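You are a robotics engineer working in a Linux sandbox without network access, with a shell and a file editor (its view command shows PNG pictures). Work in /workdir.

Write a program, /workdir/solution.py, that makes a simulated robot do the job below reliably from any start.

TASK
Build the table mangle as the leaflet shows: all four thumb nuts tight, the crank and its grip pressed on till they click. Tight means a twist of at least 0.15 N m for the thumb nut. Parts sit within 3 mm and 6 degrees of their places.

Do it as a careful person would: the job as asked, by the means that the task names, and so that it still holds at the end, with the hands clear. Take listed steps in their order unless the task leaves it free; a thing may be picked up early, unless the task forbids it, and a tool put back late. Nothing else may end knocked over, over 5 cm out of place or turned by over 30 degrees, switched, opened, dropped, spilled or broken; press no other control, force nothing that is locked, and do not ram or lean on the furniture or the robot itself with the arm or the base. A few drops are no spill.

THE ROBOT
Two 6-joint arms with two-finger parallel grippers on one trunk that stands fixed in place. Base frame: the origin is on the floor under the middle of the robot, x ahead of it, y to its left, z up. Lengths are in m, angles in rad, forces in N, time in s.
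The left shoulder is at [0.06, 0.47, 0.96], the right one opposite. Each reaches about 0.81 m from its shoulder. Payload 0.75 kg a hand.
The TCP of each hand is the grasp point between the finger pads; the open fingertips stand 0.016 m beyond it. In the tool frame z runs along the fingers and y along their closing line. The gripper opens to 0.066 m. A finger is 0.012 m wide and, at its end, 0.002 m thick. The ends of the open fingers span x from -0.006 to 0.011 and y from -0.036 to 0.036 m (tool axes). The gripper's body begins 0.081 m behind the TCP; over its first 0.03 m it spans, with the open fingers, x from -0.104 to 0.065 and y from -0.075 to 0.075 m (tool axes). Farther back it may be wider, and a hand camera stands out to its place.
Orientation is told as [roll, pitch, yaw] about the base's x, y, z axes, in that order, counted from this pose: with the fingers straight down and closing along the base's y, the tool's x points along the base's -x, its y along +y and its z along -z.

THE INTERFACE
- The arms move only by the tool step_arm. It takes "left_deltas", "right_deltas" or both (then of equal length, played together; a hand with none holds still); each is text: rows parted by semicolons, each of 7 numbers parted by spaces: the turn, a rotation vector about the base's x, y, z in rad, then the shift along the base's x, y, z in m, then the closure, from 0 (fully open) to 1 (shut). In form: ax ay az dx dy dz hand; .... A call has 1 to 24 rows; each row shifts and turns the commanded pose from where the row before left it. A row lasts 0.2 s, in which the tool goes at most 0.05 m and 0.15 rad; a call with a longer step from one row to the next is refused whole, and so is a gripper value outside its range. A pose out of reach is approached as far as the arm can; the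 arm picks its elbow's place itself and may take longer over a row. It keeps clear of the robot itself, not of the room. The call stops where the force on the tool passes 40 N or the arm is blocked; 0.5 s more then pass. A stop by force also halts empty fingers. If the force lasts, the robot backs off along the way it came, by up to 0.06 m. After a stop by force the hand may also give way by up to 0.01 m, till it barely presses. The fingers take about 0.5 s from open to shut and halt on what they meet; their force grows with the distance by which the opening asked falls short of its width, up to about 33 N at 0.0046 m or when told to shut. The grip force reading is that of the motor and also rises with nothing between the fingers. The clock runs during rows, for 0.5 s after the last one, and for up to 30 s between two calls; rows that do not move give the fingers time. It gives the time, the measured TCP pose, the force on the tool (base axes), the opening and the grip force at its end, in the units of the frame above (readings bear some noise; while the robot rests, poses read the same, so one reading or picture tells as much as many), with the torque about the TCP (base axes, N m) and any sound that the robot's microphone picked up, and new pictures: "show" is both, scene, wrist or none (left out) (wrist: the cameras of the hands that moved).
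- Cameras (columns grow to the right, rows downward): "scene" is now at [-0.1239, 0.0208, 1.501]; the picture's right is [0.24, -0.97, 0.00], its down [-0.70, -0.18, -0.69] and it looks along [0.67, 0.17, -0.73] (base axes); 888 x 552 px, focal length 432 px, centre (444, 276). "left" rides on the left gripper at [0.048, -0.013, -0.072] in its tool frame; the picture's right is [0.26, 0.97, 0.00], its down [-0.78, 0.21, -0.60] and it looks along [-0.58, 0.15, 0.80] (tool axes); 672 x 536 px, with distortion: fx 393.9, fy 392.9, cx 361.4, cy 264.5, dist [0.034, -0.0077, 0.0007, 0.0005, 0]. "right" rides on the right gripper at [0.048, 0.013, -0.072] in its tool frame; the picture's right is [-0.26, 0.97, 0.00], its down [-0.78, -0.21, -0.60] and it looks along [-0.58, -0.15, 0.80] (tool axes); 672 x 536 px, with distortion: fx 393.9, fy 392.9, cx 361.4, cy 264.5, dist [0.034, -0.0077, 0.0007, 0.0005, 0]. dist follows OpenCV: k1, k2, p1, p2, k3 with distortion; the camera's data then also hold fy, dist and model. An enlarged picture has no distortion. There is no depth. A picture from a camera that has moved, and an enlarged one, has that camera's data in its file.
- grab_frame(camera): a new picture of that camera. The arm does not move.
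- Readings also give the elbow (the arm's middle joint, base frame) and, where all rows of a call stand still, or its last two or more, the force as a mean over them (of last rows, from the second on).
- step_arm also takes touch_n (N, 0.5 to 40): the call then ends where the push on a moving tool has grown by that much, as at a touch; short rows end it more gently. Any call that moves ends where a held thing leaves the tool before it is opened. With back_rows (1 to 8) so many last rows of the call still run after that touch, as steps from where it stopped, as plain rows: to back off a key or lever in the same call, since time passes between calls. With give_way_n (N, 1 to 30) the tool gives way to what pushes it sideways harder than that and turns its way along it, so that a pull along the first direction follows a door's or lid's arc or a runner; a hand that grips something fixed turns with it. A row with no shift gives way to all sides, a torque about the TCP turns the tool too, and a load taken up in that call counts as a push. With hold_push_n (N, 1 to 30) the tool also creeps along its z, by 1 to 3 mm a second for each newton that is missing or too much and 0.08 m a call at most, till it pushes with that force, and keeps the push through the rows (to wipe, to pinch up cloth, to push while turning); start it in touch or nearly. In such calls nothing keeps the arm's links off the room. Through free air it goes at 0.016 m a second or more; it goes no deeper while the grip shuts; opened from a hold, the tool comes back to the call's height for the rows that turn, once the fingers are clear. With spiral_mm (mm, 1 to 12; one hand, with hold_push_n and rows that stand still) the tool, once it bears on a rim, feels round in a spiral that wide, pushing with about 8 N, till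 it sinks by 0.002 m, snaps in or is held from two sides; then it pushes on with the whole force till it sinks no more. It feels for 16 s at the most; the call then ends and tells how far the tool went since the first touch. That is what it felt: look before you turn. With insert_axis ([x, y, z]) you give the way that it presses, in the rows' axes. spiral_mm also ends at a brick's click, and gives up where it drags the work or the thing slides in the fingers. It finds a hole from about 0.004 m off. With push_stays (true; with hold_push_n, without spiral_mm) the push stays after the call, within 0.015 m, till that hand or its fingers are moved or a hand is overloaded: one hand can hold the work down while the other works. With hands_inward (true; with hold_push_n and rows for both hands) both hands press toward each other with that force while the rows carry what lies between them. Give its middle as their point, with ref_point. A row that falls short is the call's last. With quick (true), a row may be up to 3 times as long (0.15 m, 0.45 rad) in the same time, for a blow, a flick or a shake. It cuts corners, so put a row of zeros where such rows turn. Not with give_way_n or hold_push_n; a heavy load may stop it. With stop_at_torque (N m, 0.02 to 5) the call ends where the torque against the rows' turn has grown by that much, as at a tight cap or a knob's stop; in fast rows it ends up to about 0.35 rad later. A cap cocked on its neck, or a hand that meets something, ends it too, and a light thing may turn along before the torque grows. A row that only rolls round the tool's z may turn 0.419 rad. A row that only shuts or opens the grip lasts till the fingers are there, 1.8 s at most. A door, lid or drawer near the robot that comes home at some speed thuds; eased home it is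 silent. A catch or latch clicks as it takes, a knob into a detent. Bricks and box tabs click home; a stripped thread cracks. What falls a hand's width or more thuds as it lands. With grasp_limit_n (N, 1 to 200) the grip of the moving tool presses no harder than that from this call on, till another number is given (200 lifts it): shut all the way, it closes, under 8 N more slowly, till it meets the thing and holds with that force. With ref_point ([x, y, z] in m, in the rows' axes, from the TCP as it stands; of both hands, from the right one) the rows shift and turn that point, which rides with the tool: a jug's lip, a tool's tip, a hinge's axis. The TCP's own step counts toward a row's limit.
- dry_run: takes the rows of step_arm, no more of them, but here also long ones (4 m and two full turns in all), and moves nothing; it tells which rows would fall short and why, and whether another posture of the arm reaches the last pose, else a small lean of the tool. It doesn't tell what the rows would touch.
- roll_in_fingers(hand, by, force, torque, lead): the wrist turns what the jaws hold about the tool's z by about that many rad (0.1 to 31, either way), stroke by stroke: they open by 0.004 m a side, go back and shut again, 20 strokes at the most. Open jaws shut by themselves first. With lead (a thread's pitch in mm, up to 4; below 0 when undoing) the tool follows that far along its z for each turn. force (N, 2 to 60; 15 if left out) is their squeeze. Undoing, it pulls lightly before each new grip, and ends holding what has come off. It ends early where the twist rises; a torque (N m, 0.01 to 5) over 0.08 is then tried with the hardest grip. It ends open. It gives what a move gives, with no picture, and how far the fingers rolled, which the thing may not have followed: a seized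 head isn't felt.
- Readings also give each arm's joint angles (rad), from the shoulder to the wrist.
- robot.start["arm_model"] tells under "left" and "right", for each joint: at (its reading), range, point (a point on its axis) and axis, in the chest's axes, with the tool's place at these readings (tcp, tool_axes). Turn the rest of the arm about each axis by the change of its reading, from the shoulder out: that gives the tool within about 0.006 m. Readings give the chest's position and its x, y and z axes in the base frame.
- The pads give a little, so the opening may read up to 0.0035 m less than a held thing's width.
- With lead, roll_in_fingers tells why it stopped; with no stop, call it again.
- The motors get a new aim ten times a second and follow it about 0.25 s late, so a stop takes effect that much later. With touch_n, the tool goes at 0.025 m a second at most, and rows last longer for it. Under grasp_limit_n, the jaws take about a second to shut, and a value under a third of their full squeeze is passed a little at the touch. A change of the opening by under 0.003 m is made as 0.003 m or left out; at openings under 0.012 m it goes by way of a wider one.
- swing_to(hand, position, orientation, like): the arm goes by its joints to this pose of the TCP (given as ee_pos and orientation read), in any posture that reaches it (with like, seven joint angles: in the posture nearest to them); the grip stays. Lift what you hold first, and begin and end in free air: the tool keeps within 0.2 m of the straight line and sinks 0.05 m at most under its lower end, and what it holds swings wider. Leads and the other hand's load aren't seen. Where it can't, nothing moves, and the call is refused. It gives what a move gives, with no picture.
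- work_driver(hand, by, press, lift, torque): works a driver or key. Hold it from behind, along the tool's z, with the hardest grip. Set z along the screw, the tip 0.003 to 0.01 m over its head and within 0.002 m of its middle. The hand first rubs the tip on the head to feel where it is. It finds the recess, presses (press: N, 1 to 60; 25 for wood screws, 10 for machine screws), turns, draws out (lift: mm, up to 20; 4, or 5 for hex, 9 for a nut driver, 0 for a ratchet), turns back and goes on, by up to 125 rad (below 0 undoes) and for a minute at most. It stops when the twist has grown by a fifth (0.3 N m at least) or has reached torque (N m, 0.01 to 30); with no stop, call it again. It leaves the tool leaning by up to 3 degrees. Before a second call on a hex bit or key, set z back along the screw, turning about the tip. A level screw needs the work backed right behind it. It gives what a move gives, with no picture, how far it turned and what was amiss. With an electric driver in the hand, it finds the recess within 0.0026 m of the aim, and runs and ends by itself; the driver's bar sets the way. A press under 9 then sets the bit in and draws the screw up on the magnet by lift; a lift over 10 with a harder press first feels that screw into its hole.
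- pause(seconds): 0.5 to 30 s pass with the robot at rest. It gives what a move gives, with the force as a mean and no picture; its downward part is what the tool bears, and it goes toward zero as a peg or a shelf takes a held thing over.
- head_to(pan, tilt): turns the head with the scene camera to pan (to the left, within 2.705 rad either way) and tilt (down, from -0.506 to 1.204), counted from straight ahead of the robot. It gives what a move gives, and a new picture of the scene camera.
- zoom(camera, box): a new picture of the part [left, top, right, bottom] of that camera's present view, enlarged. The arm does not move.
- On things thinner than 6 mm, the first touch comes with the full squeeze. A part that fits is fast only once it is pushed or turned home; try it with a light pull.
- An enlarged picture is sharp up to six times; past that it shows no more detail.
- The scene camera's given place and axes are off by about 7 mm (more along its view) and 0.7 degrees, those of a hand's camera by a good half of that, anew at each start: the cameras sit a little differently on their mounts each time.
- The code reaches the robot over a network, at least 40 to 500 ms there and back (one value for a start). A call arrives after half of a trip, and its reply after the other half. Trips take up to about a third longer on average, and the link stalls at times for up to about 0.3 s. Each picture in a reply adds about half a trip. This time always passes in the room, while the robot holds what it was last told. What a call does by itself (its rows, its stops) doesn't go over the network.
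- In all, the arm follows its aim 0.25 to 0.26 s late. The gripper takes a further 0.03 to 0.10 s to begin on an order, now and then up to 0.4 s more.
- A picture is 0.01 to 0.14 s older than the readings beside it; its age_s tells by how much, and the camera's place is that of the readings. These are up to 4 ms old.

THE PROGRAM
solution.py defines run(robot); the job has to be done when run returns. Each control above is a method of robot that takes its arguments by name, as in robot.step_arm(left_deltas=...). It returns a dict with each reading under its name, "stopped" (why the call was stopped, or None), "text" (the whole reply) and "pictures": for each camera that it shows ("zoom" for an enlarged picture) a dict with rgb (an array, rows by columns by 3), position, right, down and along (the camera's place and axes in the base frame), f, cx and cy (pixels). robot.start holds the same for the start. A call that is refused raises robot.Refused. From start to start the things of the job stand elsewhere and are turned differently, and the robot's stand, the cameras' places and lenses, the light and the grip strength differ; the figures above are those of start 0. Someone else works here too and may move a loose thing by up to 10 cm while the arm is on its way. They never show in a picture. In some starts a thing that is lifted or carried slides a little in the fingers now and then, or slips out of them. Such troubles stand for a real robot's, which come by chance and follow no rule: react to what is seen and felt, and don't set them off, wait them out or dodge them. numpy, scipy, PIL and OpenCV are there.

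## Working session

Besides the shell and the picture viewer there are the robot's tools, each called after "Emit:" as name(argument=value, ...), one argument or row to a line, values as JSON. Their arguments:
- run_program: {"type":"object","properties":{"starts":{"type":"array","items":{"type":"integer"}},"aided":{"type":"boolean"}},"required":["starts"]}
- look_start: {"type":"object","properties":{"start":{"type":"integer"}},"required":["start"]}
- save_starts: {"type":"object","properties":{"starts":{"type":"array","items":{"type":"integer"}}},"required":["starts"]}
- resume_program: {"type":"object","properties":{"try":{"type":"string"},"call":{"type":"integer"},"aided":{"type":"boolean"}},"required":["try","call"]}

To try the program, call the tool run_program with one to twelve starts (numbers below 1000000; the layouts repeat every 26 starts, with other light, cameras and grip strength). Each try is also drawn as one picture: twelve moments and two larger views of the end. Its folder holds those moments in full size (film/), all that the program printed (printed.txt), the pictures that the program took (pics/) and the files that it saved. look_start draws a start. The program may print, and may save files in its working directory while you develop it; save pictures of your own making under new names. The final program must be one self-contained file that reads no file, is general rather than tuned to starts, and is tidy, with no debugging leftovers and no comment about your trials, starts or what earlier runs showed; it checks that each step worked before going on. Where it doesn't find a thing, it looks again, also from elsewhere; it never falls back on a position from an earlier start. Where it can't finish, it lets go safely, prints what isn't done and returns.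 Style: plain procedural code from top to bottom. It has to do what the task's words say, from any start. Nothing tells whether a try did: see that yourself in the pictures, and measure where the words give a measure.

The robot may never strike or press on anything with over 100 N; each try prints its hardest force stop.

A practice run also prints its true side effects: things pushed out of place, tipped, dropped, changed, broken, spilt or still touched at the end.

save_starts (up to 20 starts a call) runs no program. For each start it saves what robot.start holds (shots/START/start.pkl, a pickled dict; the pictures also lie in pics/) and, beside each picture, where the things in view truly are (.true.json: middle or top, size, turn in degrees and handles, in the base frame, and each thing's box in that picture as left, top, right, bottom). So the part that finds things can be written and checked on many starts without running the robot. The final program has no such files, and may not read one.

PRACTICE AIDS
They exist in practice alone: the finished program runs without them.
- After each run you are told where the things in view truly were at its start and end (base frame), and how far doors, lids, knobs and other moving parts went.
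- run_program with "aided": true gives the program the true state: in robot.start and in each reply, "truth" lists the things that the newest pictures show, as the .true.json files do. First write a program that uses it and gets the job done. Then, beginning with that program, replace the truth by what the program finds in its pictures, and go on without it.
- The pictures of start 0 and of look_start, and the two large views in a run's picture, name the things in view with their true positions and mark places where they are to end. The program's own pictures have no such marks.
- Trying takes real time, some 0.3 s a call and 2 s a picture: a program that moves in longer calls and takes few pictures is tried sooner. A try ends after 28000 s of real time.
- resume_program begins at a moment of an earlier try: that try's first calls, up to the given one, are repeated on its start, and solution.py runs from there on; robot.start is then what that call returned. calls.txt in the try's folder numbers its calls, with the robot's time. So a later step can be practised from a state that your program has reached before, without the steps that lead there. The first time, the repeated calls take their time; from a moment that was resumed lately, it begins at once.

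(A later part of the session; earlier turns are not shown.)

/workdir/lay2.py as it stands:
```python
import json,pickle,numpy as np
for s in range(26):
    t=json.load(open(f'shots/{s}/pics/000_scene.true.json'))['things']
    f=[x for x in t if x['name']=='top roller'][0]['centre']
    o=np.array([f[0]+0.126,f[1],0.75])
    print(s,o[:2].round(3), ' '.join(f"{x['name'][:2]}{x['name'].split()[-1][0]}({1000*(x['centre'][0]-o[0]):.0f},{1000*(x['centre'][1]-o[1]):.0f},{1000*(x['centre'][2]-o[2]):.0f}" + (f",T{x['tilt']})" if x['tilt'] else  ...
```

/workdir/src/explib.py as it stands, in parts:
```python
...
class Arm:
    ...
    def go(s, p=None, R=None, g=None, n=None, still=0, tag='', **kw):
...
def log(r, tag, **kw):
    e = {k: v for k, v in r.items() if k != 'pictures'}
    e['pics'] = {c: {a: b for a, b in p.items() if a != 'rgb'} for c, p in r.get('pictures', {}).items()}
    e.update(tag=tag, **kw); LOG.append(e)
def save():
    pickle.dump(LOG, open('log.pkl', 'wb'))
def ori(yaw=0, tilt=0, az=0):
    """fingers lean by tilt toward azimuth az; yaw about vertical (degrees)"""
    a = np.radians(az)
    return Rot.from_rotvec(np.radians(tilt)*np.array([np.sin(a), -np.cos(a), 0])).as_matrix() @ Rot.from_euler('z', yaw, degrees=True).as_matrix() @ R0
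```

```bash
cd /workdir; sed -i "s/x\['name'\].split()\[1\]\[0\]/x['name'].split()[-1][0]/" lay2.py; python3 lay2.py
cat > src/kin0.py <<'EOF'
import numpy as np
from scipy.spatial.transform import Rotation as Rot
R0=np.diag([-1.,1.,-1.])
UP,OFF,FORE,HAND=0.30585,0.19595,0.3,0.2
def rx(a): c,s=np.cos(a),np.sin(a); return np.array([[1,0,0],[0,c,-s],[0,s,c]])
def ry(a): c,s=np.cos(a),np.sin(a); return np.array([[c,0,s],[0,1,0],[-s,0,c]])
def rz(a): c,s=np.cos(a),np.sin(a); return np.array([[c,-s,0],[s,c,0],[0,0,1]])
SH={'left':np.array([.06,.47,.96]),'right':np.array([.06,-.47,.96])}
SG={'left':-1,'right':1}
def fk(h,q,full=False):
    s=SG[h]; R1=rz(s*q[0]); e=SH[h]+R1@ry(q[1]+OFF)@[0,0,UP]
    R3=R1@ry(q[1]+q[2]); w=e+R3[:,2]*FORE
    R4=R3@rz(s*q[3]); R5=R4@ry(q[4]); R6=R5@rz(s*q[5]); p=w+R6[:,2]*HAND
    if not full: return p,R6
    ax=np.array([[0,0,s],R1[:,1],R1[:,1],s*R3[:,2],R4[:,1],s*R5[:,2]]); pt=np.array([SH[h],SH[h],e,w,w,w])
    return p,R6,np.vstack([np.cross(ax,p-pt).T,ax.T])
def ikn(h,p,R,q):
    q=np.array(q,float)
    for i in range(30):
        p1,R1,J=fk(h,q,True); e=np.r_[p-p1,Rot.from_matrix(R@R1.T).as_rotvec()]
        q+=np.linalg.solve(J.T@J+1e-8*np.eye(6),J.T@e)
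    return q
def q6(r,h): return np.array(r[h+'_joint angles'])[[0,1,3,4,5,6]]
def rd(r,h): return np.array(r[h+'_ee_pos']), Rot.from_euler('xyz', r[h+'_orientation']).as_matrix() @ R0
EOF
cat > an1.py <<'EOF'
import sys,pickle; sys.path.insert(0,'src')
from kin0 import *
np.set_printoptions(precision=1,suppress=True,linewidth=200)
L=pickle.load(open('runs/005_start1/log.pkl','rb'))
for h in SH:
    p,R=fk(h,q6(L[0],h)); p1,R1=rd(L[0],h); print(h,1000*(p-p1),1000*Rot.from_matrix(R@R1.T).as_rotvec())
print(np.mean([e['real'] for e in L[1:]]))
for i,e in enumerate(L[1:]):
    if not (i<54 or 100<=i<128 or e['tag']=='rand' and i<262): continue
    h='left'; p,R=rd(e,h); q=q6(e,h); qr=ikn(h,p,R,q); qc=ikn(h,e['cmd_p'],e['cmd_R'],q)
    J=fk(h,q,True)[2]; tau=J.T@np.r_[e[h+'_contact_force'],e[h+'_wrist_torque']]
    print(e['tag'],1000*(e['cmd_p']-[.4,.2,.95]),1000*(p-[.4,.2,.95]),'dq',1000*(qc-qr),'tau',np.round(100*tau).astype(int))
EOF
python3 an1.py
```

```text
0 [0.613 0.15 ] drp(5,-225,10) lob(-72,321,11) upb(-168,254,16) rub(-140,-197,9) lob(-125,324,11) upb(-185,330,16) rub(-80,-222,9) thn(-219,-358,7) thn(-89,-141,7) thn(-110,-295,7) thn(-219,-254,7)
1 [0.463 0.15 ] drp(5,-225,10) lob(-221,173,11) upb(-203,259,16) rub(-207,-270,9) lob(-105,330,11) upb(-151,307,16) rub(-231,-361,9) thn(-180,-170,7) thn(-221,-194,7) thn(-185,-317,7) thn(-139,-334,7)
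2 [0.463 0.2  ] drp(5,-225,10) lob(-92,341,11) rub(-77,-224,9) lob(-40,295,11) upb(-171,288,16) rub(-153,-297,9) thn(-142,-228,7) thn(-230,-320,7) thn(-188,-197,7) thn(-216,-262,7) crc(6,-347,23)
3 [0.463 0.25 ] drp(5,-225,10) lob(-207,366,11) upb(-185,255,16) rub(-95,-295,9) lob(-73,359,11) upb(-90,305,16) rub(-138,-258,9) thn(-224,-340,7) thn(-90,-187,7) thn(-180,-282,7) thn(-78,-345,7)
4 [0.513 0.15 ] drp(5,-225,10) lob(-73,281,11) upb(-170,272,16) rub(-87,-164,9) lob(-228,305,11) upb(-112,345,16) rub(-143,-354,9) thn(-109,-232,7) thn(-171,-241,7) thn(-203,-193,7) thn(-213,-329,7)
5 [0.513 0.2  ] drp(5,-225,10) lob(-167,275,11) upb(-107,325,16) rub(-86,-208,9) lob(77,279,7,T25) upb(-175,326,16) rub(-100,-282,9) thn(-94,-161,7) thn(-151,-208,7) thn(-227,-175,7) thn(-198,-252,7)
6 [0.513 0.3  ] drp(5,-225,10) lob(-136,264,11) upb(-94,342,16) rub(-163,-177,9) lob(-71,278,11) upb(-218,307,16) rub(-226,-254,9) thn(-135,-262,7) thn(-86,-280,7) thn(-179,-325,7) thn(-227,-164,7)
7 [0.513 0.2  ] drp(5,-225,10) lob(-225,180,11) upb(-194,375,11,T24) rub(-175,-167,9) lob(-134,329,11) upb(-191,309,16) rub(-149,-383,-2,T90) thn(-222,-338,7) thn(-161,-254,7) thn(-64,-380,0,T90) thn(-106,-206,7)
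8 [0.513 0.25 ] drp(5,-225,10) lob(-87,276,11) upb(-171,280,16) rub(-222,-178,9) lob(-78,351,11) rub(-229,-255,9) thn(-227,-344,7) thn(-176,-285,7) thn(-142,-206,7) thn(-73,-283,7) crc(-116,-274,9,T90)
9 [0.463 0.15 ] drp(5,-225,10) upb(-185,255,16) rub(-69,-228,9) lob(-125,364,11) upb(-103,304,16) rub(-46,-368,9) thn(-230,-211,7) thn(-214,-295,7) thn(-139,-189,7) thn(-115,-351,7) crc(50,-354,11,T60)
10 [0.463 0.1  ] drp(5,-225,10) lob(-105,255,11) upb(-211,281,16) rub(-98,-299,9) upb(-139,331,16) rub(-130,-217,9) thn(-76,-158,7) thn(-122,-170,7) thn(-164,-292,7) thn(-188,-210,7) crc(-64,-346,9,T90)
11 [0.463 0.2  ] drp(5,-225,10) lob(-138,302,11) upb(-87,263,16) rub(-89,-147,9) lob(-222,191,11) upb(-77,319,16) rub(-228,-224,9) thn(-115,-211,7) thn(-116,-265,7) thn(-203,-381,0,T50) thn(-169,-208,7)
12 [0.563 0.15 ] drp(5,-225,10) lob(-225,186,11) upb(-185,255,16) rub(-110,-202,9) lob(78,263,6,T34) upb(-158,306,16) rub(-141,-310,9) thn(-193,-183,7) thn(-213,-257,7) thn(-100,-347,7) thn(-180,-338,7)
13 [0.513 0.2  ] drp(5,-225,10) lob(-121,366,11) upb(-185,255,16) rub(-151,-264,9) lob(-111,303,11) upb(-220,305,16) rub(-209,-255,9) thn(-166,-367,7) thn(-211,-368,7) thn(-201,-312,7) thn(-148,-321,7)
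14 [0.513 0.2  ] drp(5,-225,10) lob(82,276,6,T23) upb(-193,248,16) rub(-81,-195,9) lob(-95,265,11) upb(-212,355,16) rub(-189,-273,9) thn(-100,-306,7) thn(-115,-362,7) thn(-188,-209,7) thn(-176,-382,0,T90)
15 [0.463 0.3  ] drp(-30,-224,10) lob(-52,365,11) upb(-189,286,16) rub(74,-347,-1) upb(-193,346,16) rub(-124,-298,9) thn(-230,-279,7) thn(-138,-232,7) thn(-178,-328,7) thn(-225,-333,7) crc(6,-347,23)
16 [0.513 0.15 ] drp(-22,-218,10) lob(-128,256,11) upb(-214,283,16) rub(-68,-344,9) lob(83,291,6,T27) upb(-70,353,16) rub(-140,-319,9) thn(-107,-364,7) thn(-111,-169,7) thn(60,-295,7) thn(-160,-178,7)
17 [0.463 0.15 ] drp(5,-225,10) lob(-106,361,11) upb(-185,255,16) rub(-230,-205,9) lob(-219,355,11) upb(-157,302,16) rub(-91,-209,9) thn(-77,-285,7) thn(-160,-254,7) thn(-106,-165,7) thn(-87,-342,7)
18 [0.463 0.1  ] drp(54,-279,10) lob(-73,369,11) upb(-223,258,16) rub(-149,-216,9) lob(-117,309,11) upb(-175,315,16) rub(-27,-144,9) thn(-138,-258,7) thn(-131,-300,7) thn(-227,-186,7) thn(-24,-383,0,T90)
19 [0.513 0.25 ] drp(5,-225,10) lob(-103,269,11) upb(-202,267,16) rub(-163,-185,9) lob(-105,330,11) upb(-182,360,16) rub(-114,-228,9) thn(-122,-271,7) thn(-204,-245,7) thn(-153,-310,7) thn(-207,-362,7)
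20 [0.463 0.1  ] drp(5,-225,10) lob(-222,379,8,T37) upb(-150,278,16) rub(-218,-230,9) lob(-74,354,11) upb(-157,331,16) rub(-198,-319,9) thn(-134,-363,7) thn(-134,-273,7) thn(-86,-242,7) thn(-136,-200,7)
21 [0.463 0.25 ] drp(5,-225,10) lob(80,259,7,T20) rub(-100,-180,9) lob(-141,269,11) upb(-198,338,16) rub(-224,-269,9) thn(-133,-203,7) thn(-143,-354,7) thn(-123,-249,7) thn(-209,-196,7) crc(-12,-350,9,T90)
22 [0.563 0.25 ] drp(5,-225,10) lob(-215,248,11) upb(-221,173,16) rub(-131,-151,9) upb(-198,359,16) rub(-154,-237,9) thn(-228,-264,7) thn(-55,-348,7) thn(-212,-193,7) thn(-139,-287,7) crc(6,-347,23)
23 [0.513 0.1  ] drp(5,-225,10) lob(-136,270,11) upb(-76,254,16) rub(-183,-368,9) lob(-71,315,11) upb(-217,347,16) rub(-117,-326,9) thn(-140,-154,7) thn(-142,-273,7) thn(106,-344,-3,T180) thn(-223,-184,7)
24 [0.613 0.1  ] drp(5,-225,10) lob(-105,283,11) upb(-223,197,16) rub(-162,-162,9) lob(-174,285,11) upb(-198,358,16) rub(-100,-255,9) thn(-138,-212,7) thn(-224,-283,7) thn(-140,-254,7) thn(-187,-360,7)
25 [0.513 0.25 ] drp(5,-225,10) lob(-149,270,11) upb(-216,270,16) rub(-96,-220,9) lob(76,339,8,T23) upb(-181,359,16) rub(-232,-186,9) thn(-139,-368,7) thn(-54,-360,7) thn(-121,-155,7) thn(-201,-380,0,T90)
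left [-0.3 -0.2 -0.6] [ 0.7  1.3 -0.2]
right [-0.2  0.6 -0.6] [-0.1  1.9  2. ]
0.708819975315685
go [0. 0. 0.] [-1.4 -1.2  7.4] dq [ -1.5  12.1   7.4  -6.  -12.3  -2. ] tau [  28 -230 -316    5  -88    0]
still [0. 0. 0.] [-1.2 -0.6  6.7] dq [-0.1 12.3  4.8 -6.  -9.8 -2.6] tau [  36 -222 -276    8  -63   -2]
still [0. 0. 0.] [-1.4 -0.4  6.3] dq [  0.5  11.8   4.   -7.3 -10.2  -1.7] tau [  37 -182 -230    9  -49    3]
still [0. 0. 0.] [-1.5 -0.2  5.7] dq [ 0.  11.2  3.  -5.7 -9.8 -2.6] tau [  33 -202 -242    5  -53    0]
t0 [1.5 0.  0. ] [-0.2  0.9  5.6] dq [ 1.7 13.8 -1.4 -5.7 -8.1 -0.8] tau [ 35 -87  18   3  78  -1]
t0 [3. 0. 0.] [0.  1.6 5.3] dq [ 1.2 18.3 -9.1 -5.7 -4.8 -1.4] tau [ 12 -54 179  -2 176  -1]
t0 [4.5 0.  0. ] [1.3 2.6 5.1] dq [  3.3  19.6 -11.8  -7.   -5.    2. ] tau [ 16  82 433   4 271   3]
t0 [6. 0. 0.] [1.8 3.1 3.7] dq [  2.6  20.1 -17.5  -6.6  -2.7   0.3] tau [ 26 141 521   2 317   2]
t0 [7.5 0.  0. ] [2.8 2.2 4.2] dq [  0.5  21.9 -18.5  -7.   -0.6  -1.8] tau [ 33 127 554   8 321   3]
t0 [9. 0. 0.] [5.  2.  4.6] dq [  1.3  21.8 -17.2  -7.3   0.8  -0.9] tau [  0 153 559  -6 304   3]
t0 [10.5  0.   0. ] [7.1 2.1 4.1] dq [  2.3  20.1 -16.3  -7.4   1.7   2.2] tau [ 15 126 541  -6 304   2]
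t0 [12.  0.  0.] [8.2 1.8 3.4] dq [  1.2  19.9 -18.6  -7.4   4.1   1.1] tau [-12 185 574  -7 307   5]
t0 [13.5  0.   0. ] [10.5  2.5  3.8] dq [  3.6  19.6 -16.8  -7.4   2.6   3.5] tau [ 50 124 540  14 307   3]
t0 [15.  0.  0.] [11.6  2.2  3.6] dq [  2.5  19.9 -18.   -7.4   3.5   2.4] tau [ 35 181 574   7 307   3]
t0 [16.5  0.   0. ] [13.5  1.7  3.4] dq [  2.2  17.7 -15.4  -7.4   3.1   2. ] tau [ 25 180 574   5 307   4]
t0 [18.  0.  0.] [14.7  1.3  3.7] dq [  1.1  17.9 -14.8  -7.4   2.3   0.9] tau [ 19 154 562   4 312   4]
t0 [16.5  0.   0. ] [14.9  1.2  3.8] dq [ 3.2 13.3 -7.4 -7.4 -0.5  3. ] tau [-29  10 175 -19 127   0]
t0 [15.  0.  0.] [14.8  1.1  3.7] dq [ 4.9  9.4 -1.6 -7.4 -2.3  4.7] tau [-26 -78 -14 -19  35  -4]
t0 [13.5  0.   0. ] [14.3  1.5  3. ] dq [ 6.8  5.1  2.5 -7.  -5.   6.5] tau [ -21 -170 -274  -19 -112   -5]
t0 [12.  0.  0.] [11.5  2.9 -0.5] dq [ 7.7  2.7 -5.9 -7.2 -2.8  9.5] tau [ -34 -197 -443  -17 -199   -3]
t0 [10.5  0.   0. ] [10.5  1.9 -1.4] dq [ 7.1 -2.4 -1.3 -8.5 -3.9  9.3] tau [ -32 -103 -397  -21 -212   -6]
t0 [9. 0. 0.] [ 8.3  2.4 -3.5] dq [ 6.3 -6.4 -2.5 -6.7 -6.3  8.1] tau [ -58 -152 -522  -28 -292   -2]
t0 [7.5 0.  0. ] [ 8.1  2.4 -3.6] dq [ 8.1 -9.8  2.4 -6.7 -7.8  9.9] tau [ -31 -141 -460  -19 -251   -5]
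t0 [6. 0. 0.] [ 6.7  2.2 -4.6] dq [  8.4 -13.3   4.2  -7.8  -9.   10.5] tau [ -31  -89 -514  -19 -312   -6]
t0 [4.5 0.  0. ] [ 4.3  2.5 -7.4] dq [  7.4 -16.6  -0.6  -7.2  -6.5   7.4] tau [ -40  -46 -544  -25 -348   -5]
t0 [3. 0. 0.] [ 2.7  2.1 -7.8] dq [  6.8 -18.9   1.5  -7.7  -8.4   7. ] tau [  -2  -62 -559   -7 -346   -4]
t0 [1.5 0.  0. ] [ 0.9  2.7 -6.9] dq [  7.9 -15.7  -0.4  -8.6  -9.2   8.3] tau [ -31  -78 -541  -23 -328   -7]
t0 [0. 0. 0.] [-0.5  2.3 -6.7] dq [  7.  -17.    2.2  -7.8 -11.    7.2] tau [   9  -53 -546    2 -340   -2]
t0 [-1.5  0.   0. ] [-1.7  3.3 -7.9] dq [  9.2 -16.9  -2.2  -7.9  -6.7   9.5] tau [ -51  -31 -535  -26 -343   -5]
t0 [-3.  0.  0.] [-4.   3.  -7.7] dq [  7.6 -15.3  -4.   -8.   -6.5   7.9] tau [ -21  -21 -530  -14 -340   -6]
t0 [-4.5  0.   0. ] [-5.   1.7 -7.8] dq [  6.  -19.2   1.5  -8.1  -8.1   6.3] tau [ -30  -50 -520  -14 -325   -3]
t0 [-6.  0.  0.] [-5.3  1.6 -7.7] dq [  7.6 -22.3   6.5  -8.1  -9.9   7.9] tau [ -22  -36 -521  -11 -332   -3]
t0 [-7.5  0.   0. ] [-7.2  2.2 -7.1] dq [  8.1 -19.5   4.3  -8.1 -10.5   8.5] tau [   5  -13 -533    0 -346   -6]
t0 [-9.  0.  0.] [-10.2   2.3  -6.9] dq [  6.1 -15.4  -1.3  -8.2  -9.1   8.5] tau [ -21  -39 -549  -15 -344   -6]
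t0 [-10.5   0.    0. ] [-11.6   2.1  -7.4] dq [  5.9 -16.5  -1.4  -8.3  -7.8   8.4] tau [  18  -40 -534    7 -330    1]
t0 [-12.   0.   0.] [-13.1   1.1  -6.5] dq [  3.9 -16.3   1.3  -7.9  -8.6   6.3] tau [  -4  -26 -523   -6 -338   -6]
t0 [-13.5   0.    0. ] [-14.    0.9  -6.8] dq [  4.5 -18.4   3.4  -8.   -8.5   4.9] tau [ -53  -51 -536  -25 -328   -2]
t0 [-15.   0.   0.] [-15.2   1.2  -5.6] dq [  5.5 -17.4   6.   -8.  -12.1   5.9] tau [ -57  -39 -541  -25 -342    0]
t0 [-16.5   0.    0. ] [-16.4   0.6  -5.7] dq [  4.9 -19.4   8.6  -8.1 -12.6   5.3] tau [ -51  -55 -521  -27 -317   -3]
t0 [-18.   0.   0.] [-18.    1.3  -6. ] dq [  6.1 -18.1   5.4  -8.1 -10.8   6.5] tau [   2  -48 -533   -4 -324   -6]
t0 [-16.5   0.    0. ] [-18.2   1.3  -6. ] dq [  3.5 -13.9  -0.6  -8.1  -8.9   3.9] tau [ -13  -58 -544   -4 -326   -2]
t0 [-15.   0.   0.] [-18.2   1.3  -5.9] dq [  1.2 -10.1  -5.8  -8.1  -7.5   1.6] tau [ 11 133   4   4 -50   1]
t0 [-13.5   0.    0. ] [-17.7   1.6  -5.6] dq [ 0.3 -6.8 -9.7 -8.1 -7.  -0.3] tau [ 48 216 169  21  12   5]
t0 [-12.   0.   0.] [-15.1   2.2  -4. ] dq [  2.7  -2.1 -10.9  -7.2  -3.3   1.7] tau [ 24 251 339   5  92   1]
t0 [-10.5   0.    0. ] [-14.2   1.6  -2.7] dq [  0.9   2.1 -12.6  -7.6  -1.6   0. ] tau [ 55 254 396  23 133   1]
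t0 [-9.  0.  0.] [-12.3   1.8  -1.3] dq [  1.4   5.6 -12.9  -6.6  -0.5   1.2] tau [ 28 218 455  12 196   5]
t0 [-7.5  0.   0. ] [-10.6   1.9  -0.2] dq [  2.6   8.1 -12.7  -8.3  -0.5   2.9] tau [ 14 171 445   3 216  -1]
t0 [-6.  0.  0.] [-8.5  2.1  1.7] dq [  3.6  13.3 -13.9  -7.6   2.6   3.7] tau [ 60 172 501  25 244   5]
t0 [-4.5  0.   0. ] [-7.5  2.   2.5] dq [  3.1  16.4 -15.7  -8.6   3.4   2.4] tau [  2 141 504  -1 265   4]
t0 [-3.  0.  0.] [-5.4  2.8  3. ] dq [  4.9  18.  -16.3  -7.3   4.    2.8] tau [ 29 191 598  14 307   6]
t0 [-1.5  0.   0. ] [-4.3  2.6  4.2] dq [  3.9  19.6 -14.7  -7.3   0.7   1.9] tau [ 61 143 543  23 293   1]
t0 [0. 0. 0.] [-3.2  2.5  3.7] dq [  3.2  20.  -17.1  -7.3   2.7   1.1] tau [ 21 170 569   8 298   2]
t1 [0.  1.5 0. ] [-2.9  2.9  3.8] dq [  2.2  16.1 -10.9  -8.6  -1.2   0.5] tau [ 24 138 449  13 224   4]
t1 [0. 3. 0.] [-2.7  3.5  4.2] dq [ 0.9 14.1 -6.6 -8.6 -3.6 -0.9] tau [ 24 -27  76  12  46   0]
t2 [0.  0.  1.5] [-2.4  0.2 -7.1] dq [  0.6 -17.1  -4.2  -8.2  -3.1  -0.1] tau [  24  113 -287    9 -261    3]
t2 [0. 0. 3.] [-2.4  0.2 -6.9] dq [  0.6 -18.2  -7.   -8.2   0.8  -0.1] tau [ -24  141 -194   -5 -232    5]
t2 [0.  0.  4.5] [-2.7  0.6 -6.7] dq [  0.5 -18.2 -11.6  -7.4   4.8  -0.4] tau [ -13  204  -35   -7 -160   -3]
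t2 [0. 0. 6.] [-3.   1.7 -6.3] dq [  2.4 -20.8 -11.6  -8.    0.2   0.7] tau [ 22 369 246  11 -33   2]
t2 [0.  0.  7.5] [-3.2  2.1 -4. ] dq [  2.9 -16.7 -14.9  -8.3   2.2   1.3] tau [ 29 289 140  13 -75   5]
t2 [0. 0. 9.] [-2.6  2.4 -2.2] dq [  4.3 -17.2 -13.   -8.2   0.9   2.6] tau [ 17 331 293   8  18   3]
t2 [ 0.   0.  10.5] [-2.6  2.8 -1.6] dq [  5.  -17.1 -16.3  -8.2   4.    3.3] tau [ 36 330 251  17 -15   4]
t2 [ 0.  0. 12.] [-2.6  2.8 -0.7] dq [  4.9 -19.3 -15.1  -7.8   2.2   4. ] tau [ 33 334 245  13 -21   2]
t2 [ 0.   0.  13.5] [-2.4  2.4  0.3] dq [  4.4 -20.9 -14.4  -7.8   3.1   3.6] tau [ 15 358 242   8 -34   0]
t2 [ 0.  0. 15.] [-3.   3.1  2.4] dq [  4.9 -17.3 -17.8  -7.8   2.9   3.9] tau [-12 375 237  -5 -45   2]
t2 [ 0.   0.  16.5] [-2.5  2.6  3.9] dq [  5.1 -18.1 -16.6  -8.8   4.4   4.3] tau [-13 335 194  -3 -59   3]
t2 [ 0.  0. 18.] [-2.5  2.6  5.4] dq [  4.7 -19.2 -14.8  -7.8   1.8   3.7] tau [-10 320 213  -8 -39  -2]
t2 [ 0.   0.  16.5] [-2.4  2.4  5.9] dq [  4.6 -16.5 -11.9  -8.2  -0.9   3.6] tau [ -6 240  80  -6 -68  -2]
t2 [ 0.  0. 15.] [-2.3  2.3  6.5] dq [  4.6 -15.4  -6.5  -8.2  -7.6   3.6] tau [ -5 118 -86   0 -94   1]
t2 [ 0.   0.  13.5] [-2.   2.1  6.8] dq [  4.8 -13.4  -3.3  -8.5  -9.9   3.8] tau [  -9  133 -109   -5 -113   -1]
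t2 [ 0.  0. 12.] [-1.1  1.3  6.7] dq [  4.3 -12.4   0.2  -7.7  -8.6   3.1] tau [  26  -39 -367   14 -219    2]
t2 [ 0.   0.  10.5] [-0.8  1.1  6.5] dq [  4.5 -10.7   2.2  -8.1  -9.5   3.4] tau [   6  -65 -472    5 -283   -1]
t2 [0. 0. 9.] [-1.   1.3  5.5] dq [  4.6  -9.4   2.   -8.1 -10.5   3.5] tau [  51  -90 -519   27 -305   -1]
t2 [0.  0.  7.5] [-0.8  1.1  4.8] dq [ 4.6 -7.9  2.4 -8.4 -9.7  2.7] tau [ -17  -79 -429   -7 -243   -4]
t2 [0. 0. 6.] [-0.7  1.2  3.6] dq [ 5.  -6.8  1.8 -8.6 -8.8  3.2] tau [   2 -104 -460    1 -254   -2]
t2 [0.  0.  4.5] [-1.3  1.5  2.4] dq [ 4.7 -4.4 -0.7 -8.6 -8.7  2.9] tau [ -15  -91 -448    0 -250    3]
t2 [0. 0. 3.] [-0.7  1.1  1.8] dq [ 4.4 -3.1  0.5 -7.7 -6.8  2.4] tau [ -32 -101 -388  -10 -200    4]
t2 [0.  0.  1.5] [-1.   1.3  0.7] dq [ 4.4 -1.6 -0.4 -7.7 -7.4  2.4] tau [ -34 -146 -432  -12 -212    2]
t2 [0. 0. 0.] [-1.2  1.3  0.6] dq [  4.1   0.1   1.9  -7.7 -11.4   2.1] tau [  12  -46 -164   -2  -69   -7]
t2 [ 0.   0.  -1.5] [-0.7  0.8  0.4] dq [  4.1   1.7   3.9  -8.2 -10.9   2.2] tau [ -20 -137 -368  -11 -167   -1]
t2 [ 0.  0. -3.] [-1.2  0.9 -1.2] dq [ 3.6  3.1  1.5 -8.2 -9.8  1.8] tau [ -23 -170 -368   -6 -153   -2]
t2 [ 0.   0.  -4.5] [-0.9  0.8 -1.7] dq [  3.3   4.1   3.5  -7.  -11.2   1.1] tau [ -15 -169 -375   -7 -157   -2]
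t2 [ 0.  0. -6.] [-0.8  0.5 -2.6] dq [ 3.   5.7  3.3 -7.3 -9.7  1. ] tau [   5 -188 -336    5 -121    5]
rand [  1.9 -19.1  13.3] [  0.6 -17.3   5.7] dq [ 10.6 -18.4   9.7 -31.8 -17.5  23.7] tau [ 101   39 -490  -31 -325    7]
rand [ -2.9 118.8  53.5] [ -4.3 119.2  51.3] dq [-5.1 -4.3  1.3 13.1 -7.6 -7.8] tau [ -67    4 -397   18 -220   -8]
rand [ 37.2 -89.9  68.4] [ 34.8 -86.2  70.5] dq [ 11.3  16.1 -13.1 -29.9  -0.1  18.2] tau [-131  115  556   21  364    7]
rand [-52.   26.8  12.3] [-52.6  26.9  10.3] dq [ 12.1  -8.4   9.  -33.5 -11.3  32.7] tau [ 104   21 -427    7 -252    3]
rand [-1.5 15.1 89.8] [-4.4 18.4 93.4] dq [ -7.4  18.3 -13.3  19.7  -1.7  -2.8] tau [-77 161 553  21 283  -5]
rand [10.2 16.7 20.8] [ 8.  18.4 29. ] dq [-2.5 26.2 -9.2  7.2  1.  -8.3] tau [  40 -235 -219    6  -18   -1]
rand [-22.3 166.8  84.7] [-21.3 165.7  86.3] dq [ 10.3  -9.6  14.7 -22.9 -16.6  10.9] tau [ -23  -43 -464   10 -319   -4]
rand [-4.9  1.4 41.3] [-9.9  5.8 44.9] dq [ -5.4  27.6 -26.7  12.8   4.5  -5.1] tau [-46 153 544  10 283   1]
rand [-86.6 149.8  73. ] [-84.1 149.8  76.7] dq [ 16.7 -13.7  21.4 -19.6 -24.4  11.7] tau [ -32  -50 -436   58 -280   -4]
rand [-46.2 -54.9  46. ] [-48.4 -50.2  46.8] dq [ -1.5  23.  -30.1  11.7  16.8  -5.8] tau [-29 185 571 -25 295  -7]
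rand [-35.3 -40.4  17.3] [-37.2 -38.4  25. ] dq [  1.7  22.1  -5.   -4.6  -5.7 -12.1] tau [ -19 -284 -282  -11  -38    6]
rand [-68.1 182.6  39.2] [-68.6 182.7  40.8] dq [ 19.8  -8.9  19.6 -37.1 -25.4  37.8] tau [  78  -50 -441  -13 -215   -3]
rand [-29.5 186.4  50. ] [-33.3 189.3  53.4] dq [ 17.5  24.7 -10.1 -24.7   0.4  37.6] tau [-18 117 472  56 197   5]
rand [51.8 38.  70.6] [50.8 43.9 73.2] dq [ 11.8  19.5 -18.7  -5.2   8.3  10.5] tau [-110  110  523   -8  308   -5]
rand [-33.7 120.3  66.9] [-30.5 120.1  66.2] dq [ -4.5 -10.8   9.5  14.   -0.5  -0.1] tau [  64  -40 -486   15 -346   -3]
rand [ 48.4 190.4  11.2] [ 46.7 191.4  20.7] dq [  0.8  22.7   6.6  -8.8 -19.5  11. ] tau [  27 -244 -316  -29  -70    6]
rand [-76.2 191.8  81.2] [-73.7 193.4  81.2] dq [ 6.  -3.1  1.7  1.9  7.1 -3.8] tau [  -4   29 -273   15 -233    1]
rand [ 28.3 177.1  31.3] [ 23.4 182.5  34.7] dq [ 19.5  23.9 -15.1 -20.8  -4.9  18. ] tau [-66  90 460   9 297   6]
```

```bash
cd /workdir; cat >> src/kin0.py <<'EOF'
LIM=np.array([[-3.05,3.05],[-1.81,1.22],[0.2,3.1],[-3.05,3.05],[-1.83,2.19],[-3.05,3.05]])
def ik(h,p,R):
    s=SG[h]; w=p-R[:,2]*HAND-SH[h]; az=np.arctan2(w[1],w[0]); r=np.hypot(w[0],w[1]); d=np.linalg.norm(w)
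    c=(d*d-UP*UP-FORE*FORE)/(2*UP*FORE)
    if abs(c)>0.985: return None
    e=np.arccos(c); q1=np.arctan2(r,w[2])-np.arctan2(FORE*np.sin(e),UP+FORE*c)-OFF; q2=e+OFF
    M=(rz(az)@ry(q1+q2)).T@R
    q=np.array([s*az,q1,q2,s*np.arctan2(M[1,2],M[0,2]),np.arccos(np.clip(M[2,2],-1,1)),s*np.arctan2(M[2,1],-M[2,0])])
    return q if np.all((q>LIM[:,0])&(q<LIM[:,1])) else None
EOF
cat src/kin0.py src/explib.py > src/exp.py; cat >> src/exp.py <<'EOF'
CAMP={'left':np.array([.048,-.013,-.072]),'right':np.array([.048,.013,-.072])}
CAMA={'left':np.array([-.58,.15,.8]),'right':np.array([-.58,-.15,.8])}
def goq(A,q,**kw):
    q0=ik(A.h,A.p,A.R); n=max(1,int(np.ceil(np.max(np.abs(q-q0)*[5,5,4,2,2,1]))/0.12/1.2))
    rows=[]
    for i in range(1,n+1):
        p,R=fk(A.h,q0+(q-q0)*i/n)
        rows.append("%.6f %.6f %.6f %.6f %.6f %.6f %.4f"%(*Rot.from_matrix(R@A.R.T).as_rotvec(),*(p-A.p),A.g)); A.p,A.R=p,R
    tag=kw.pop('tag','')
    while rows:
        k=dict(kw)
        if len(rows)>24: k.pop('show',None)
        r=A.robot.step_arm(**{A.h+'_deltas':";".join(rows[:24])},**k); rows=rows[24:]
        if r['stopped']: print('STOP',tag,r['stopped'])
    log(r,tag,hand=A.h,cmd_p=A.p,cmd_R=A.R,cmd_q=q,g=A.g)
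    return r
def view(A,T,R,D=0.33,zoom=4,tag='',full=False):
    p=np.array(T)-D*R@CAMA[A.h]-R@CAMP[A.h]; q=ik(A.h,p,R)
    if q is None or p[2]<0.94: print('skip',tag); return
    r=goq(A,q,tag=tag,**({'show':'wrist'} if full else {}))
    if zoom:
        w,hh=336/zoom,268/zoom
        r=A.robot.zoom(camera=A.h,box=[int(361-w),int(264-hh),int(361+w),int(264+hh)]); log(r,'zoom '+tag)
EOF
cat src/exp.py > solution.py; cat >> solution.py <<'EOF'
def run(robot):
    L, Rr = Arm(robot,'left'), Arm(robot,'right')
    log(robot.start,'start')
    O=np.array([0.463,0.15,0.75])
    goq(Rr, ik('right',np.array([0.3,-0.5,1.1]),ori()))
    for name,T,oris in [
        ('upb',(-151,307,16),[ori(0),ori(-100,-25,-110),ori(70,10,0)]),
        ('lob',(-105,330,11),[ori(-20,-20,0),ori(-100,0,0),ori(70,10,0)]),
        ('ftop',(0,255,150),[ori(0),ori(-90,15,-90),ori(-45,-25,-45)]),
        ('fbot',(0,255,20),[ori(-20,-15,-20),ori(90,0,0)]),
        ('barnear',(-178,180,5),[ori(0),ori(-60,-25,-60),ori(-120,0,0)]),
        ('barfar',(8,180,5),[ori(0),ori(-10,-25,-10),ori(-110,0,0)]),
        ('sockL',(0,93,20),[ori(0),ori(-40,-25,-40),ori(-100,0,0)]),
        ('sockR',(0,-93,20),[ori(0,15,-50),ori(-60,0,0)]),
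        ('rollL',(-160,95,24),[ori(0),ori(-90,-20,-90)]),
        ('rollR',(-160,-110,24),[ori(0),ori(-60,-10,-60)]),
        ]:
        for i,R in enumerate(oris): view(L,O+np.array(T)/1000,R,zoom=3.5,D=0.33 if name!='ftop' else 0.25,tag=name+str(i),full=(i==0))
    goq(L, ik('left',np.array([0.2,0.62,1.1]),ori()))
    for name,T,oris in [
        ('crank',(-130,-280,9),[ori(0),ori(40,-25,40),ori(100,0,0),ori(-60,0,0),ori(160,0,0)]),
        ('grip',(-60,-350,9),[ori(0),ori(40,-25,40),ori(110,0,0),ori(-60,0,0)]),
        ('buf',(-207,-290,9),[ori(0),ori(60,-25,60),ori(120,0,0)]),
        ('panR',(5,-280,10),[ori(0),ori(40,-25,40),ori(100,0,0)]),
        ('panL',(5,-170,10),[ori(0,10,40),ori(60,0,0)]),
        ]:
        for i,R in enumerate(oris): view(Rr,O+np.array(T)/1000,R,zoom=3.5,tag=name+str(i),full=(i==0))
    for g in (0.25,0.5,0.75,1.0):
        Rr.go(g=g,still=3,tag='g',show='wrist')
    goq(Rr, ik('right',np.array([0.3,-0.5,1.1]),ori()))
    r=robot.grab_frame(camera='scene'); log(r,'scene')
    for x in range(250,600,110):
        for y in (215,295):
            r=robot.zoom(camera='scene',box=[x,y,x+140,y+87]); log(r,'zscene')
    save()
EOF
```

```text
(no output)
```

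Emit:
run_program(
  starts=[1],
  aided=true,
)

```text
start 1: the program ran to its end; ended at 284 s after 112 calls; force stops 0; side effects: none; picture: runs/006_start1/film.png
truly, at the start (base frame, m): drip pan middle [0.468, -0.075, 0.76], turned -90.0 degrees; side frame middle [0.463, 0.405, 0.829], turned -90.0 degrees; lower bearing middle [0.242, 0.323, 0.761], turned -5.0 degrees; upper bearing middle [0.26, 0.409, 0.766], turned -110.0 degrees; rubber buffer middle [0.256, -0.12, 0.759], turned 33.0 degrees; side frame middle [0.463, 0.48, 0.829], turned -90.0 degrees; lower bearing middle [0.358, 0.48, 0.761], turned -90.0 degrees; upper bearing middle [0.312, 0.457, 0.766], turned 91.0 degrees; rubber buffer middle [0.232, -0.211, 0.759], turned 78.0 degrees; drive roller middle [0.267, 0.14, 0.774], turned 0.0 degrees; top roller middle [0.337, 0.15, 0.774], turned 0.0 degrees; top bar middle [0.378, 0.33, 0.763], turned 0.0 degrees; thumb nut middle [0.283, -0.02, 0.757], turned -90.0 degrees; thumb nut middle [0.242, -0.044, 0.757], turned -9.0 degrees; thumb nut middle [0.278, -0.167, 0.757], turned 64.0 degrees; thumb nut middle [0.324, -0.184, 0.757], turned 119.0 degrees
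truly, at the end (base frame, m): drip pan middle [0.468, -0.075, 0.76], turned -90.0 degrees; side frame middle [0.463, 0.405, 0.829], turned -90.0 degrees; lower bearing middle [0.242, 0.323, 0.761], turned -5.0 degrees; upper bearing middle [0.26, 0.409, 0.766], turned -110.0 degrees; rubber buffer middle [0.256, -0.12, 0.759], turned 33.0 degrees; side frame middle [0.463, 0.48, 0.829], turned -90.0 degrees; lower bearing middle [0.358, 0.48, 0.761], turned -90.0 degrees; upper bearing middle [0.312, 0.457, 0.766], turned 91.0 degrees; rubber buffer middle [0.232, -0.211, 0.759], turned 78.0 degrees; drive roller middle [0.267, 0.14, 0.774], turned 0.0 degrees; top roller middle [0.337, 0.15, 0.774], turned 0.0 degrees; top bar middle [0.378, 0.33, 0.763], turned 0.0 degrees; thumb nut middle [0.283, -0.02, 0.757], turned -90.0 degrees; thumb nut middle [0.242, -0.044, 0.757], turned -9.0 degrees; thumb nut middle [0.278, -0.167, 0.757], turned 64.0 degrees; thumb nut middle [0.324, -0.184, 0.757], turned 119.0 degrees
skip sockR0
skip panR1
skip panL0
```

```bash
cd /workdir; ls runs/; ls runs/*/pics/*.png | tail -90 | xargs -n1 basename | tr '\n' ' '
```

```text
002_start1
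004_start0
005_start1
006_start1
000_left.png 000_right.png 000_scene.png 000_left.png 000_right.png 000_scene.png 001_scene.png 002_zoom.png 003_zoom.png 004_zoom.png 005_zoom.png 006_zoom.png 007_zoom.png 008_zoom.png 009_zoom.png 010_zoom.png 011_zoom.png 000_left.png 000_right.png 000_scene.png 000_left.png 000_right.png 000_scene.png 004_left.png 005_zoom.png 008_zoom.png 012_zoom.png 015_left.png 016_zoom.png 019_zoom.png 023_zoom.png 024_left.png 026_zoom.png 029_zoom.png 032_zoom.png 033_left.png 034_zoom.png 037_zoom.png 040_left.png 041_zoom.png 044_zoom.png 048_zoom.png 049_left.png 051_zoom.png 054_zoom.png 056_zoom.png 059_left.png 060_zoom.png 063_zoom.png 065_zoom.png 068_zoom.png 069_left.png 070_zoom.png 073_zoom.png 074_left.png 075_zoom.png 078_zoom.png 085_right.png 086_zoom.png 089_zoom.png 092_zoom.png 096_zoom.png 100_zoom.png 102_right.png 103_zoom.png 106_zoom.png 108_zoom.png 112_zoom.png 113_right.png 114_zoom.png 116_zoom.png 119_zoom.png 120_right.png 121_zoom.png 123_zoom.png 126_zoom.png 127_right.png 128_right.png 129_right.png 130_right.png 134_scene.png 135_zoom.png 136_zoom.png 137_zoom.png 138_zoom.png 139_zoom.png 140_zoom.png 141_zoom.png 142_zoom.png 
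```

```bash
cd /workdir; cat > mont.py <<'EOF'
import sys,glob
from PIL import Image,ImageDraw
def mont(files,out,cols=3,w=560):
    ims=[Image.open(f).convert('RGB') for f in files]
    h=int(w*ims[0].height/ims[0].width); rows=(len(ims)+cols-1)//cols
    W=Image.new('RGB',(cols*w,rows*h))
    for i,(im,f) in enumerate(zip(ims,files)):
        im=im.resize((w,h),Image.LANCZOS); ImageDraw.Draw(im).text((3,3),f.split('/')[-1][:-4],fill=(255,255,0)); W.paste(im,((i%cols)*w,(i//cols)*h))
    W.save(out)
if __name__=='__main__':
    d=sys.argv[1]; cols=int(sys.argv[2]); w=int(sys.argv[3])
    mont([sorted(glob.glob(f'{d}/pics/{int(n):03d}_*.png'))[0] for n in sys.argv[4:]],'pics/m.png',cols,w)
EOF
python3 mont.py runs/006_start1 3 560 4 5 8 12 16 19 23 26 29; cp pics/m.png pics/m1.png;  python3 mont.py runs/006_start1 3 560 86 89 92 96 100 103 106 108 112
```

```text
(no output)
```

View /workdir/pics/m1.png

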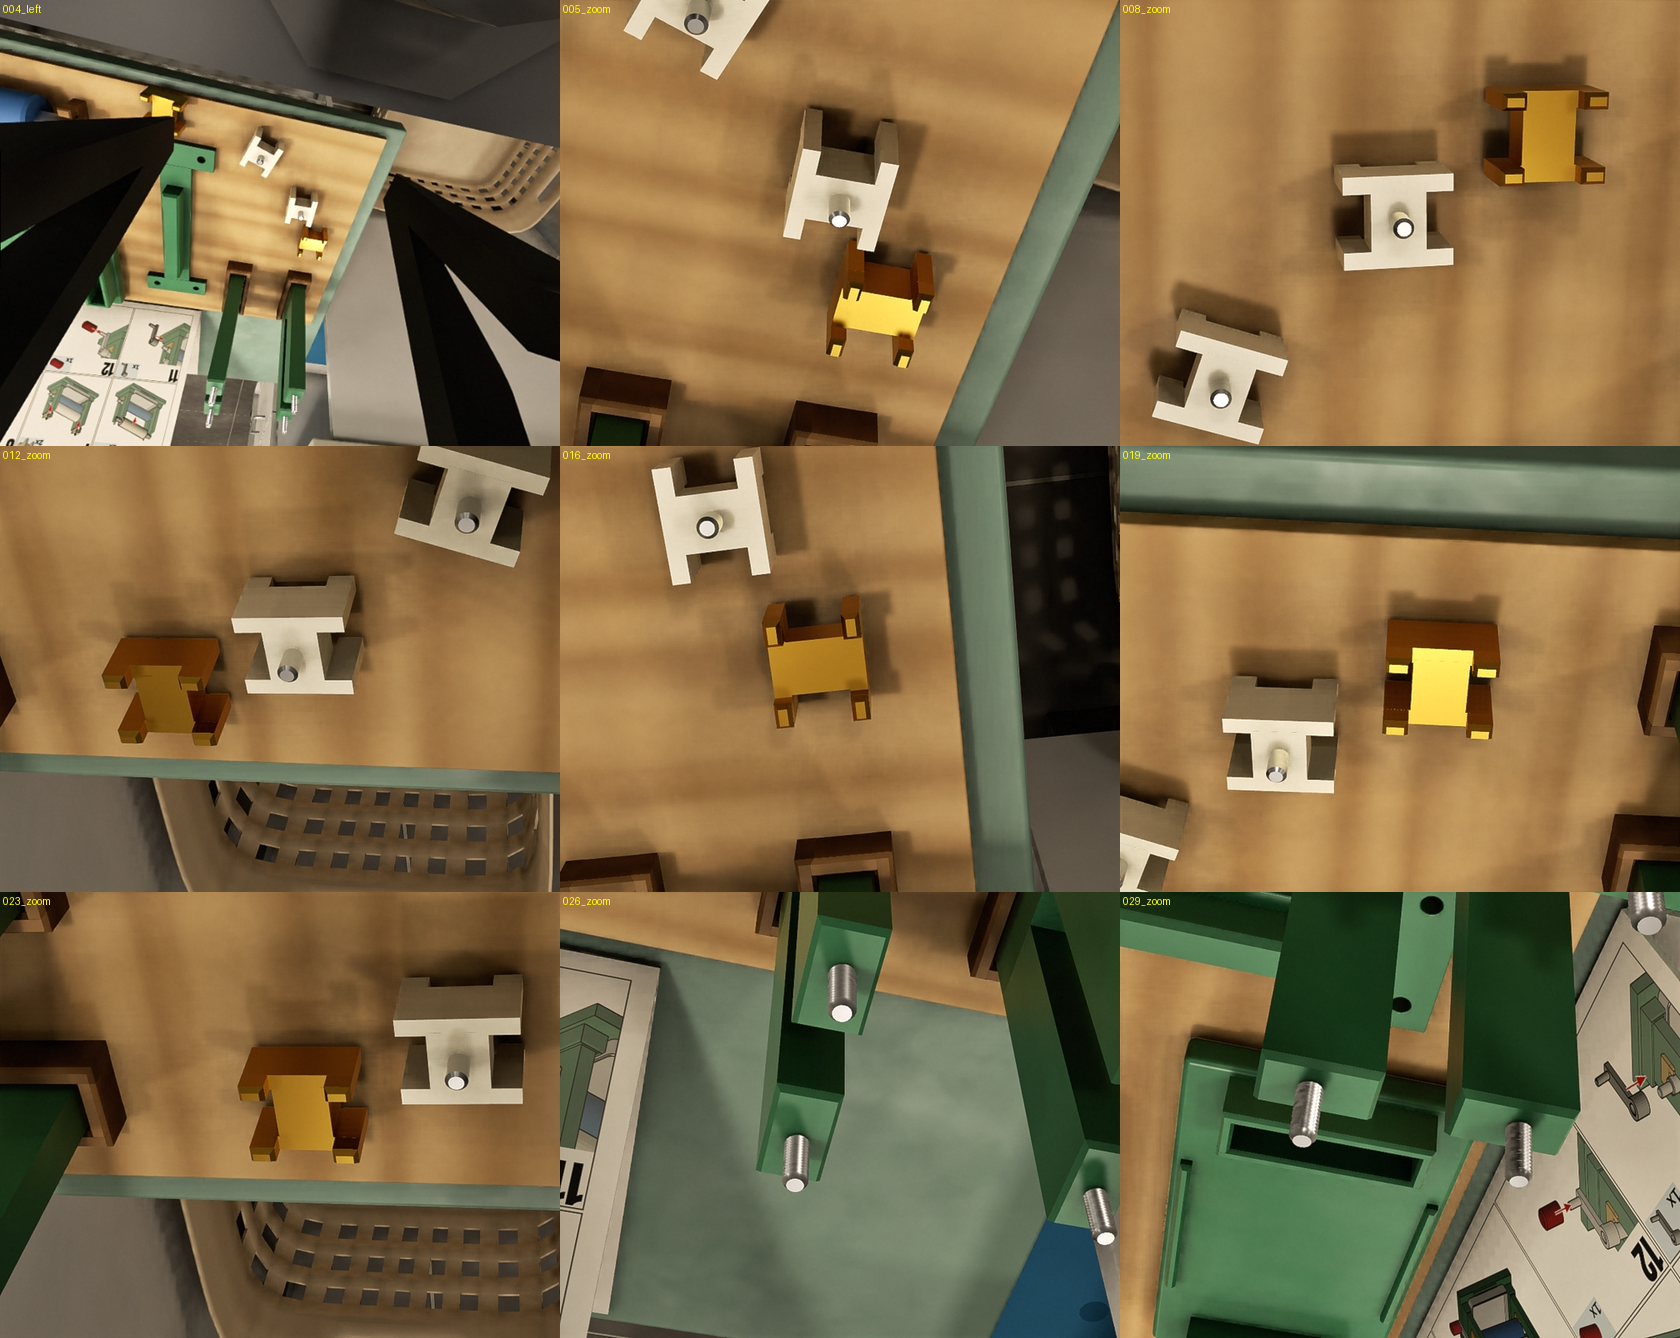

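View /workdir/pics/m.png

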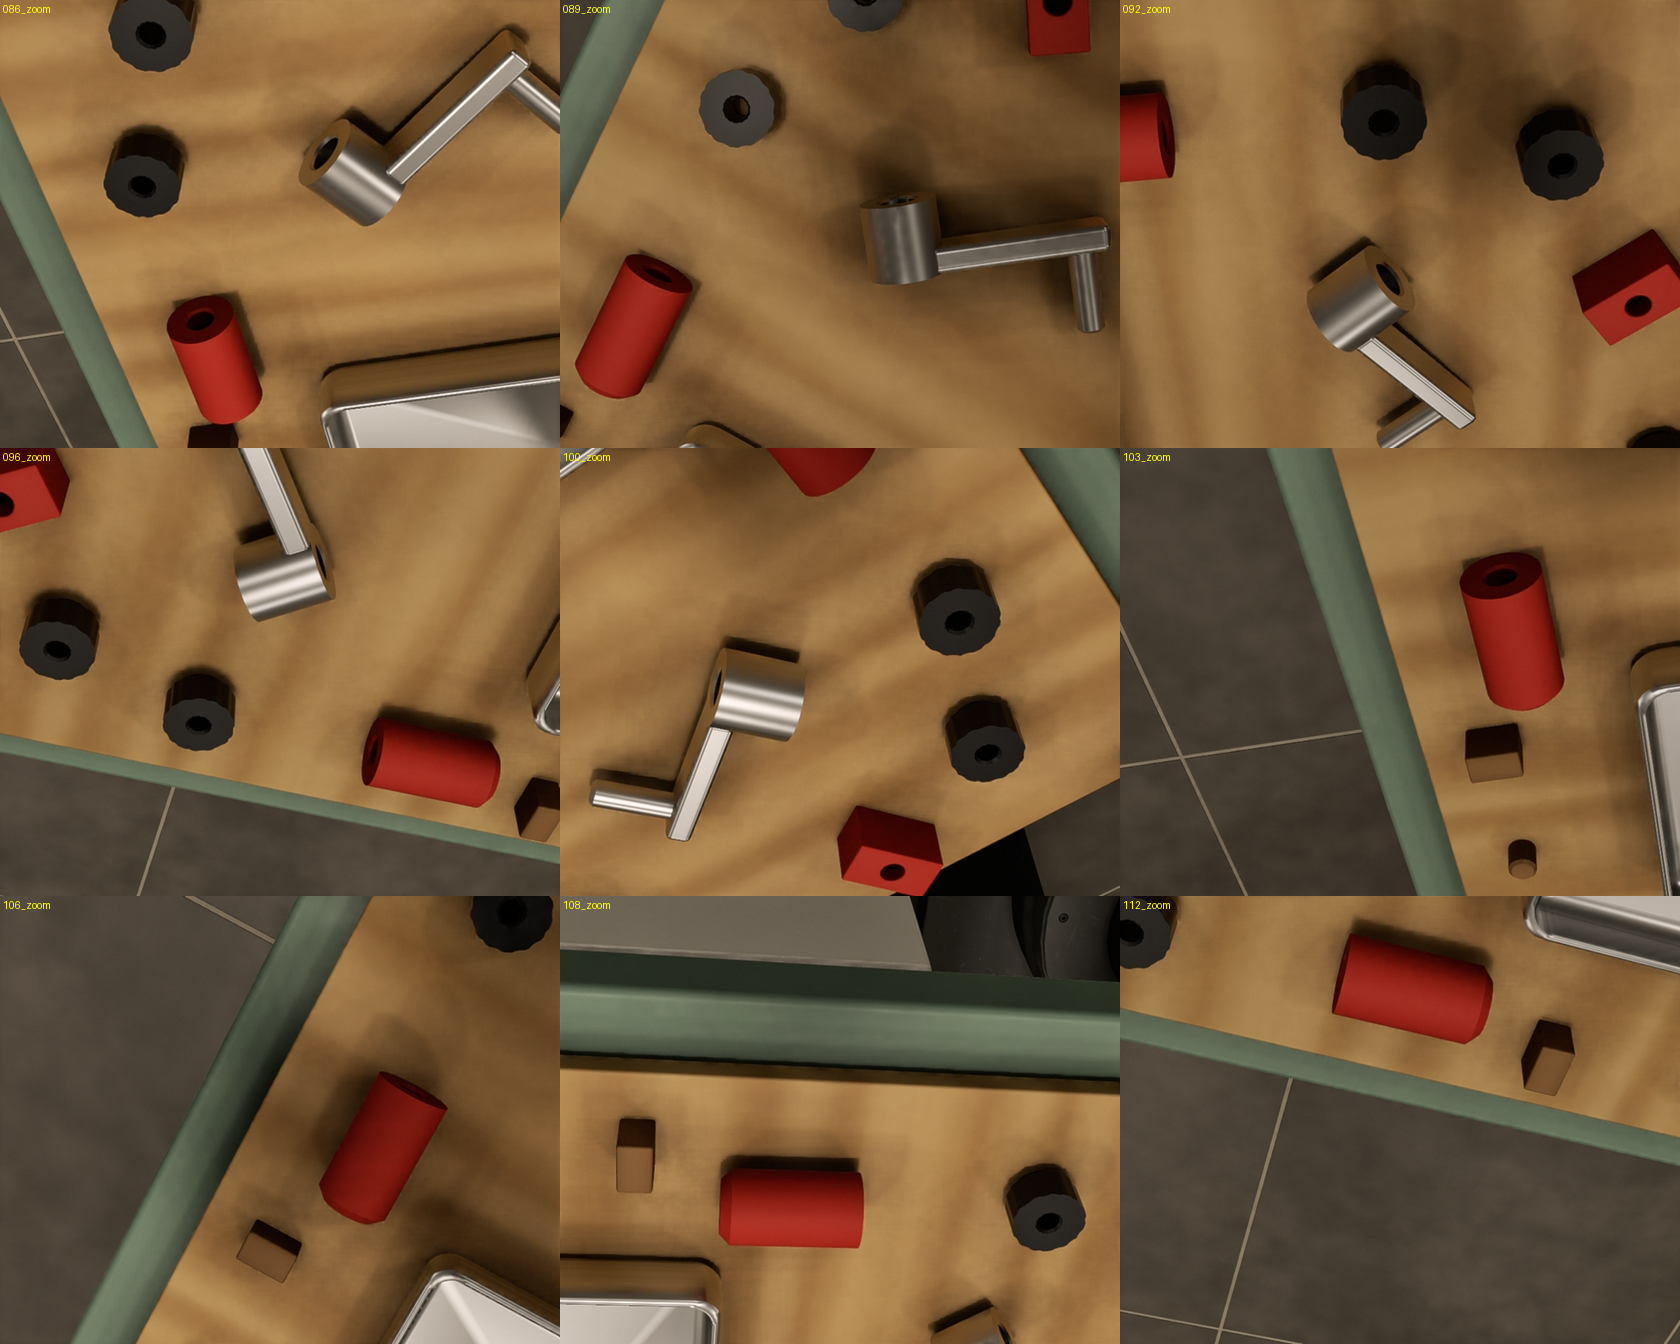

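```bash
cd /workdir; python3 mont.py runs/006_start1 3 520 34 37 41 44 60 63 70 75 121; cp pics/m.png pics/m1.png;  python3 mont.py runs/006_start1 2 672 120 128 129 130
```

```text
(no output)
```

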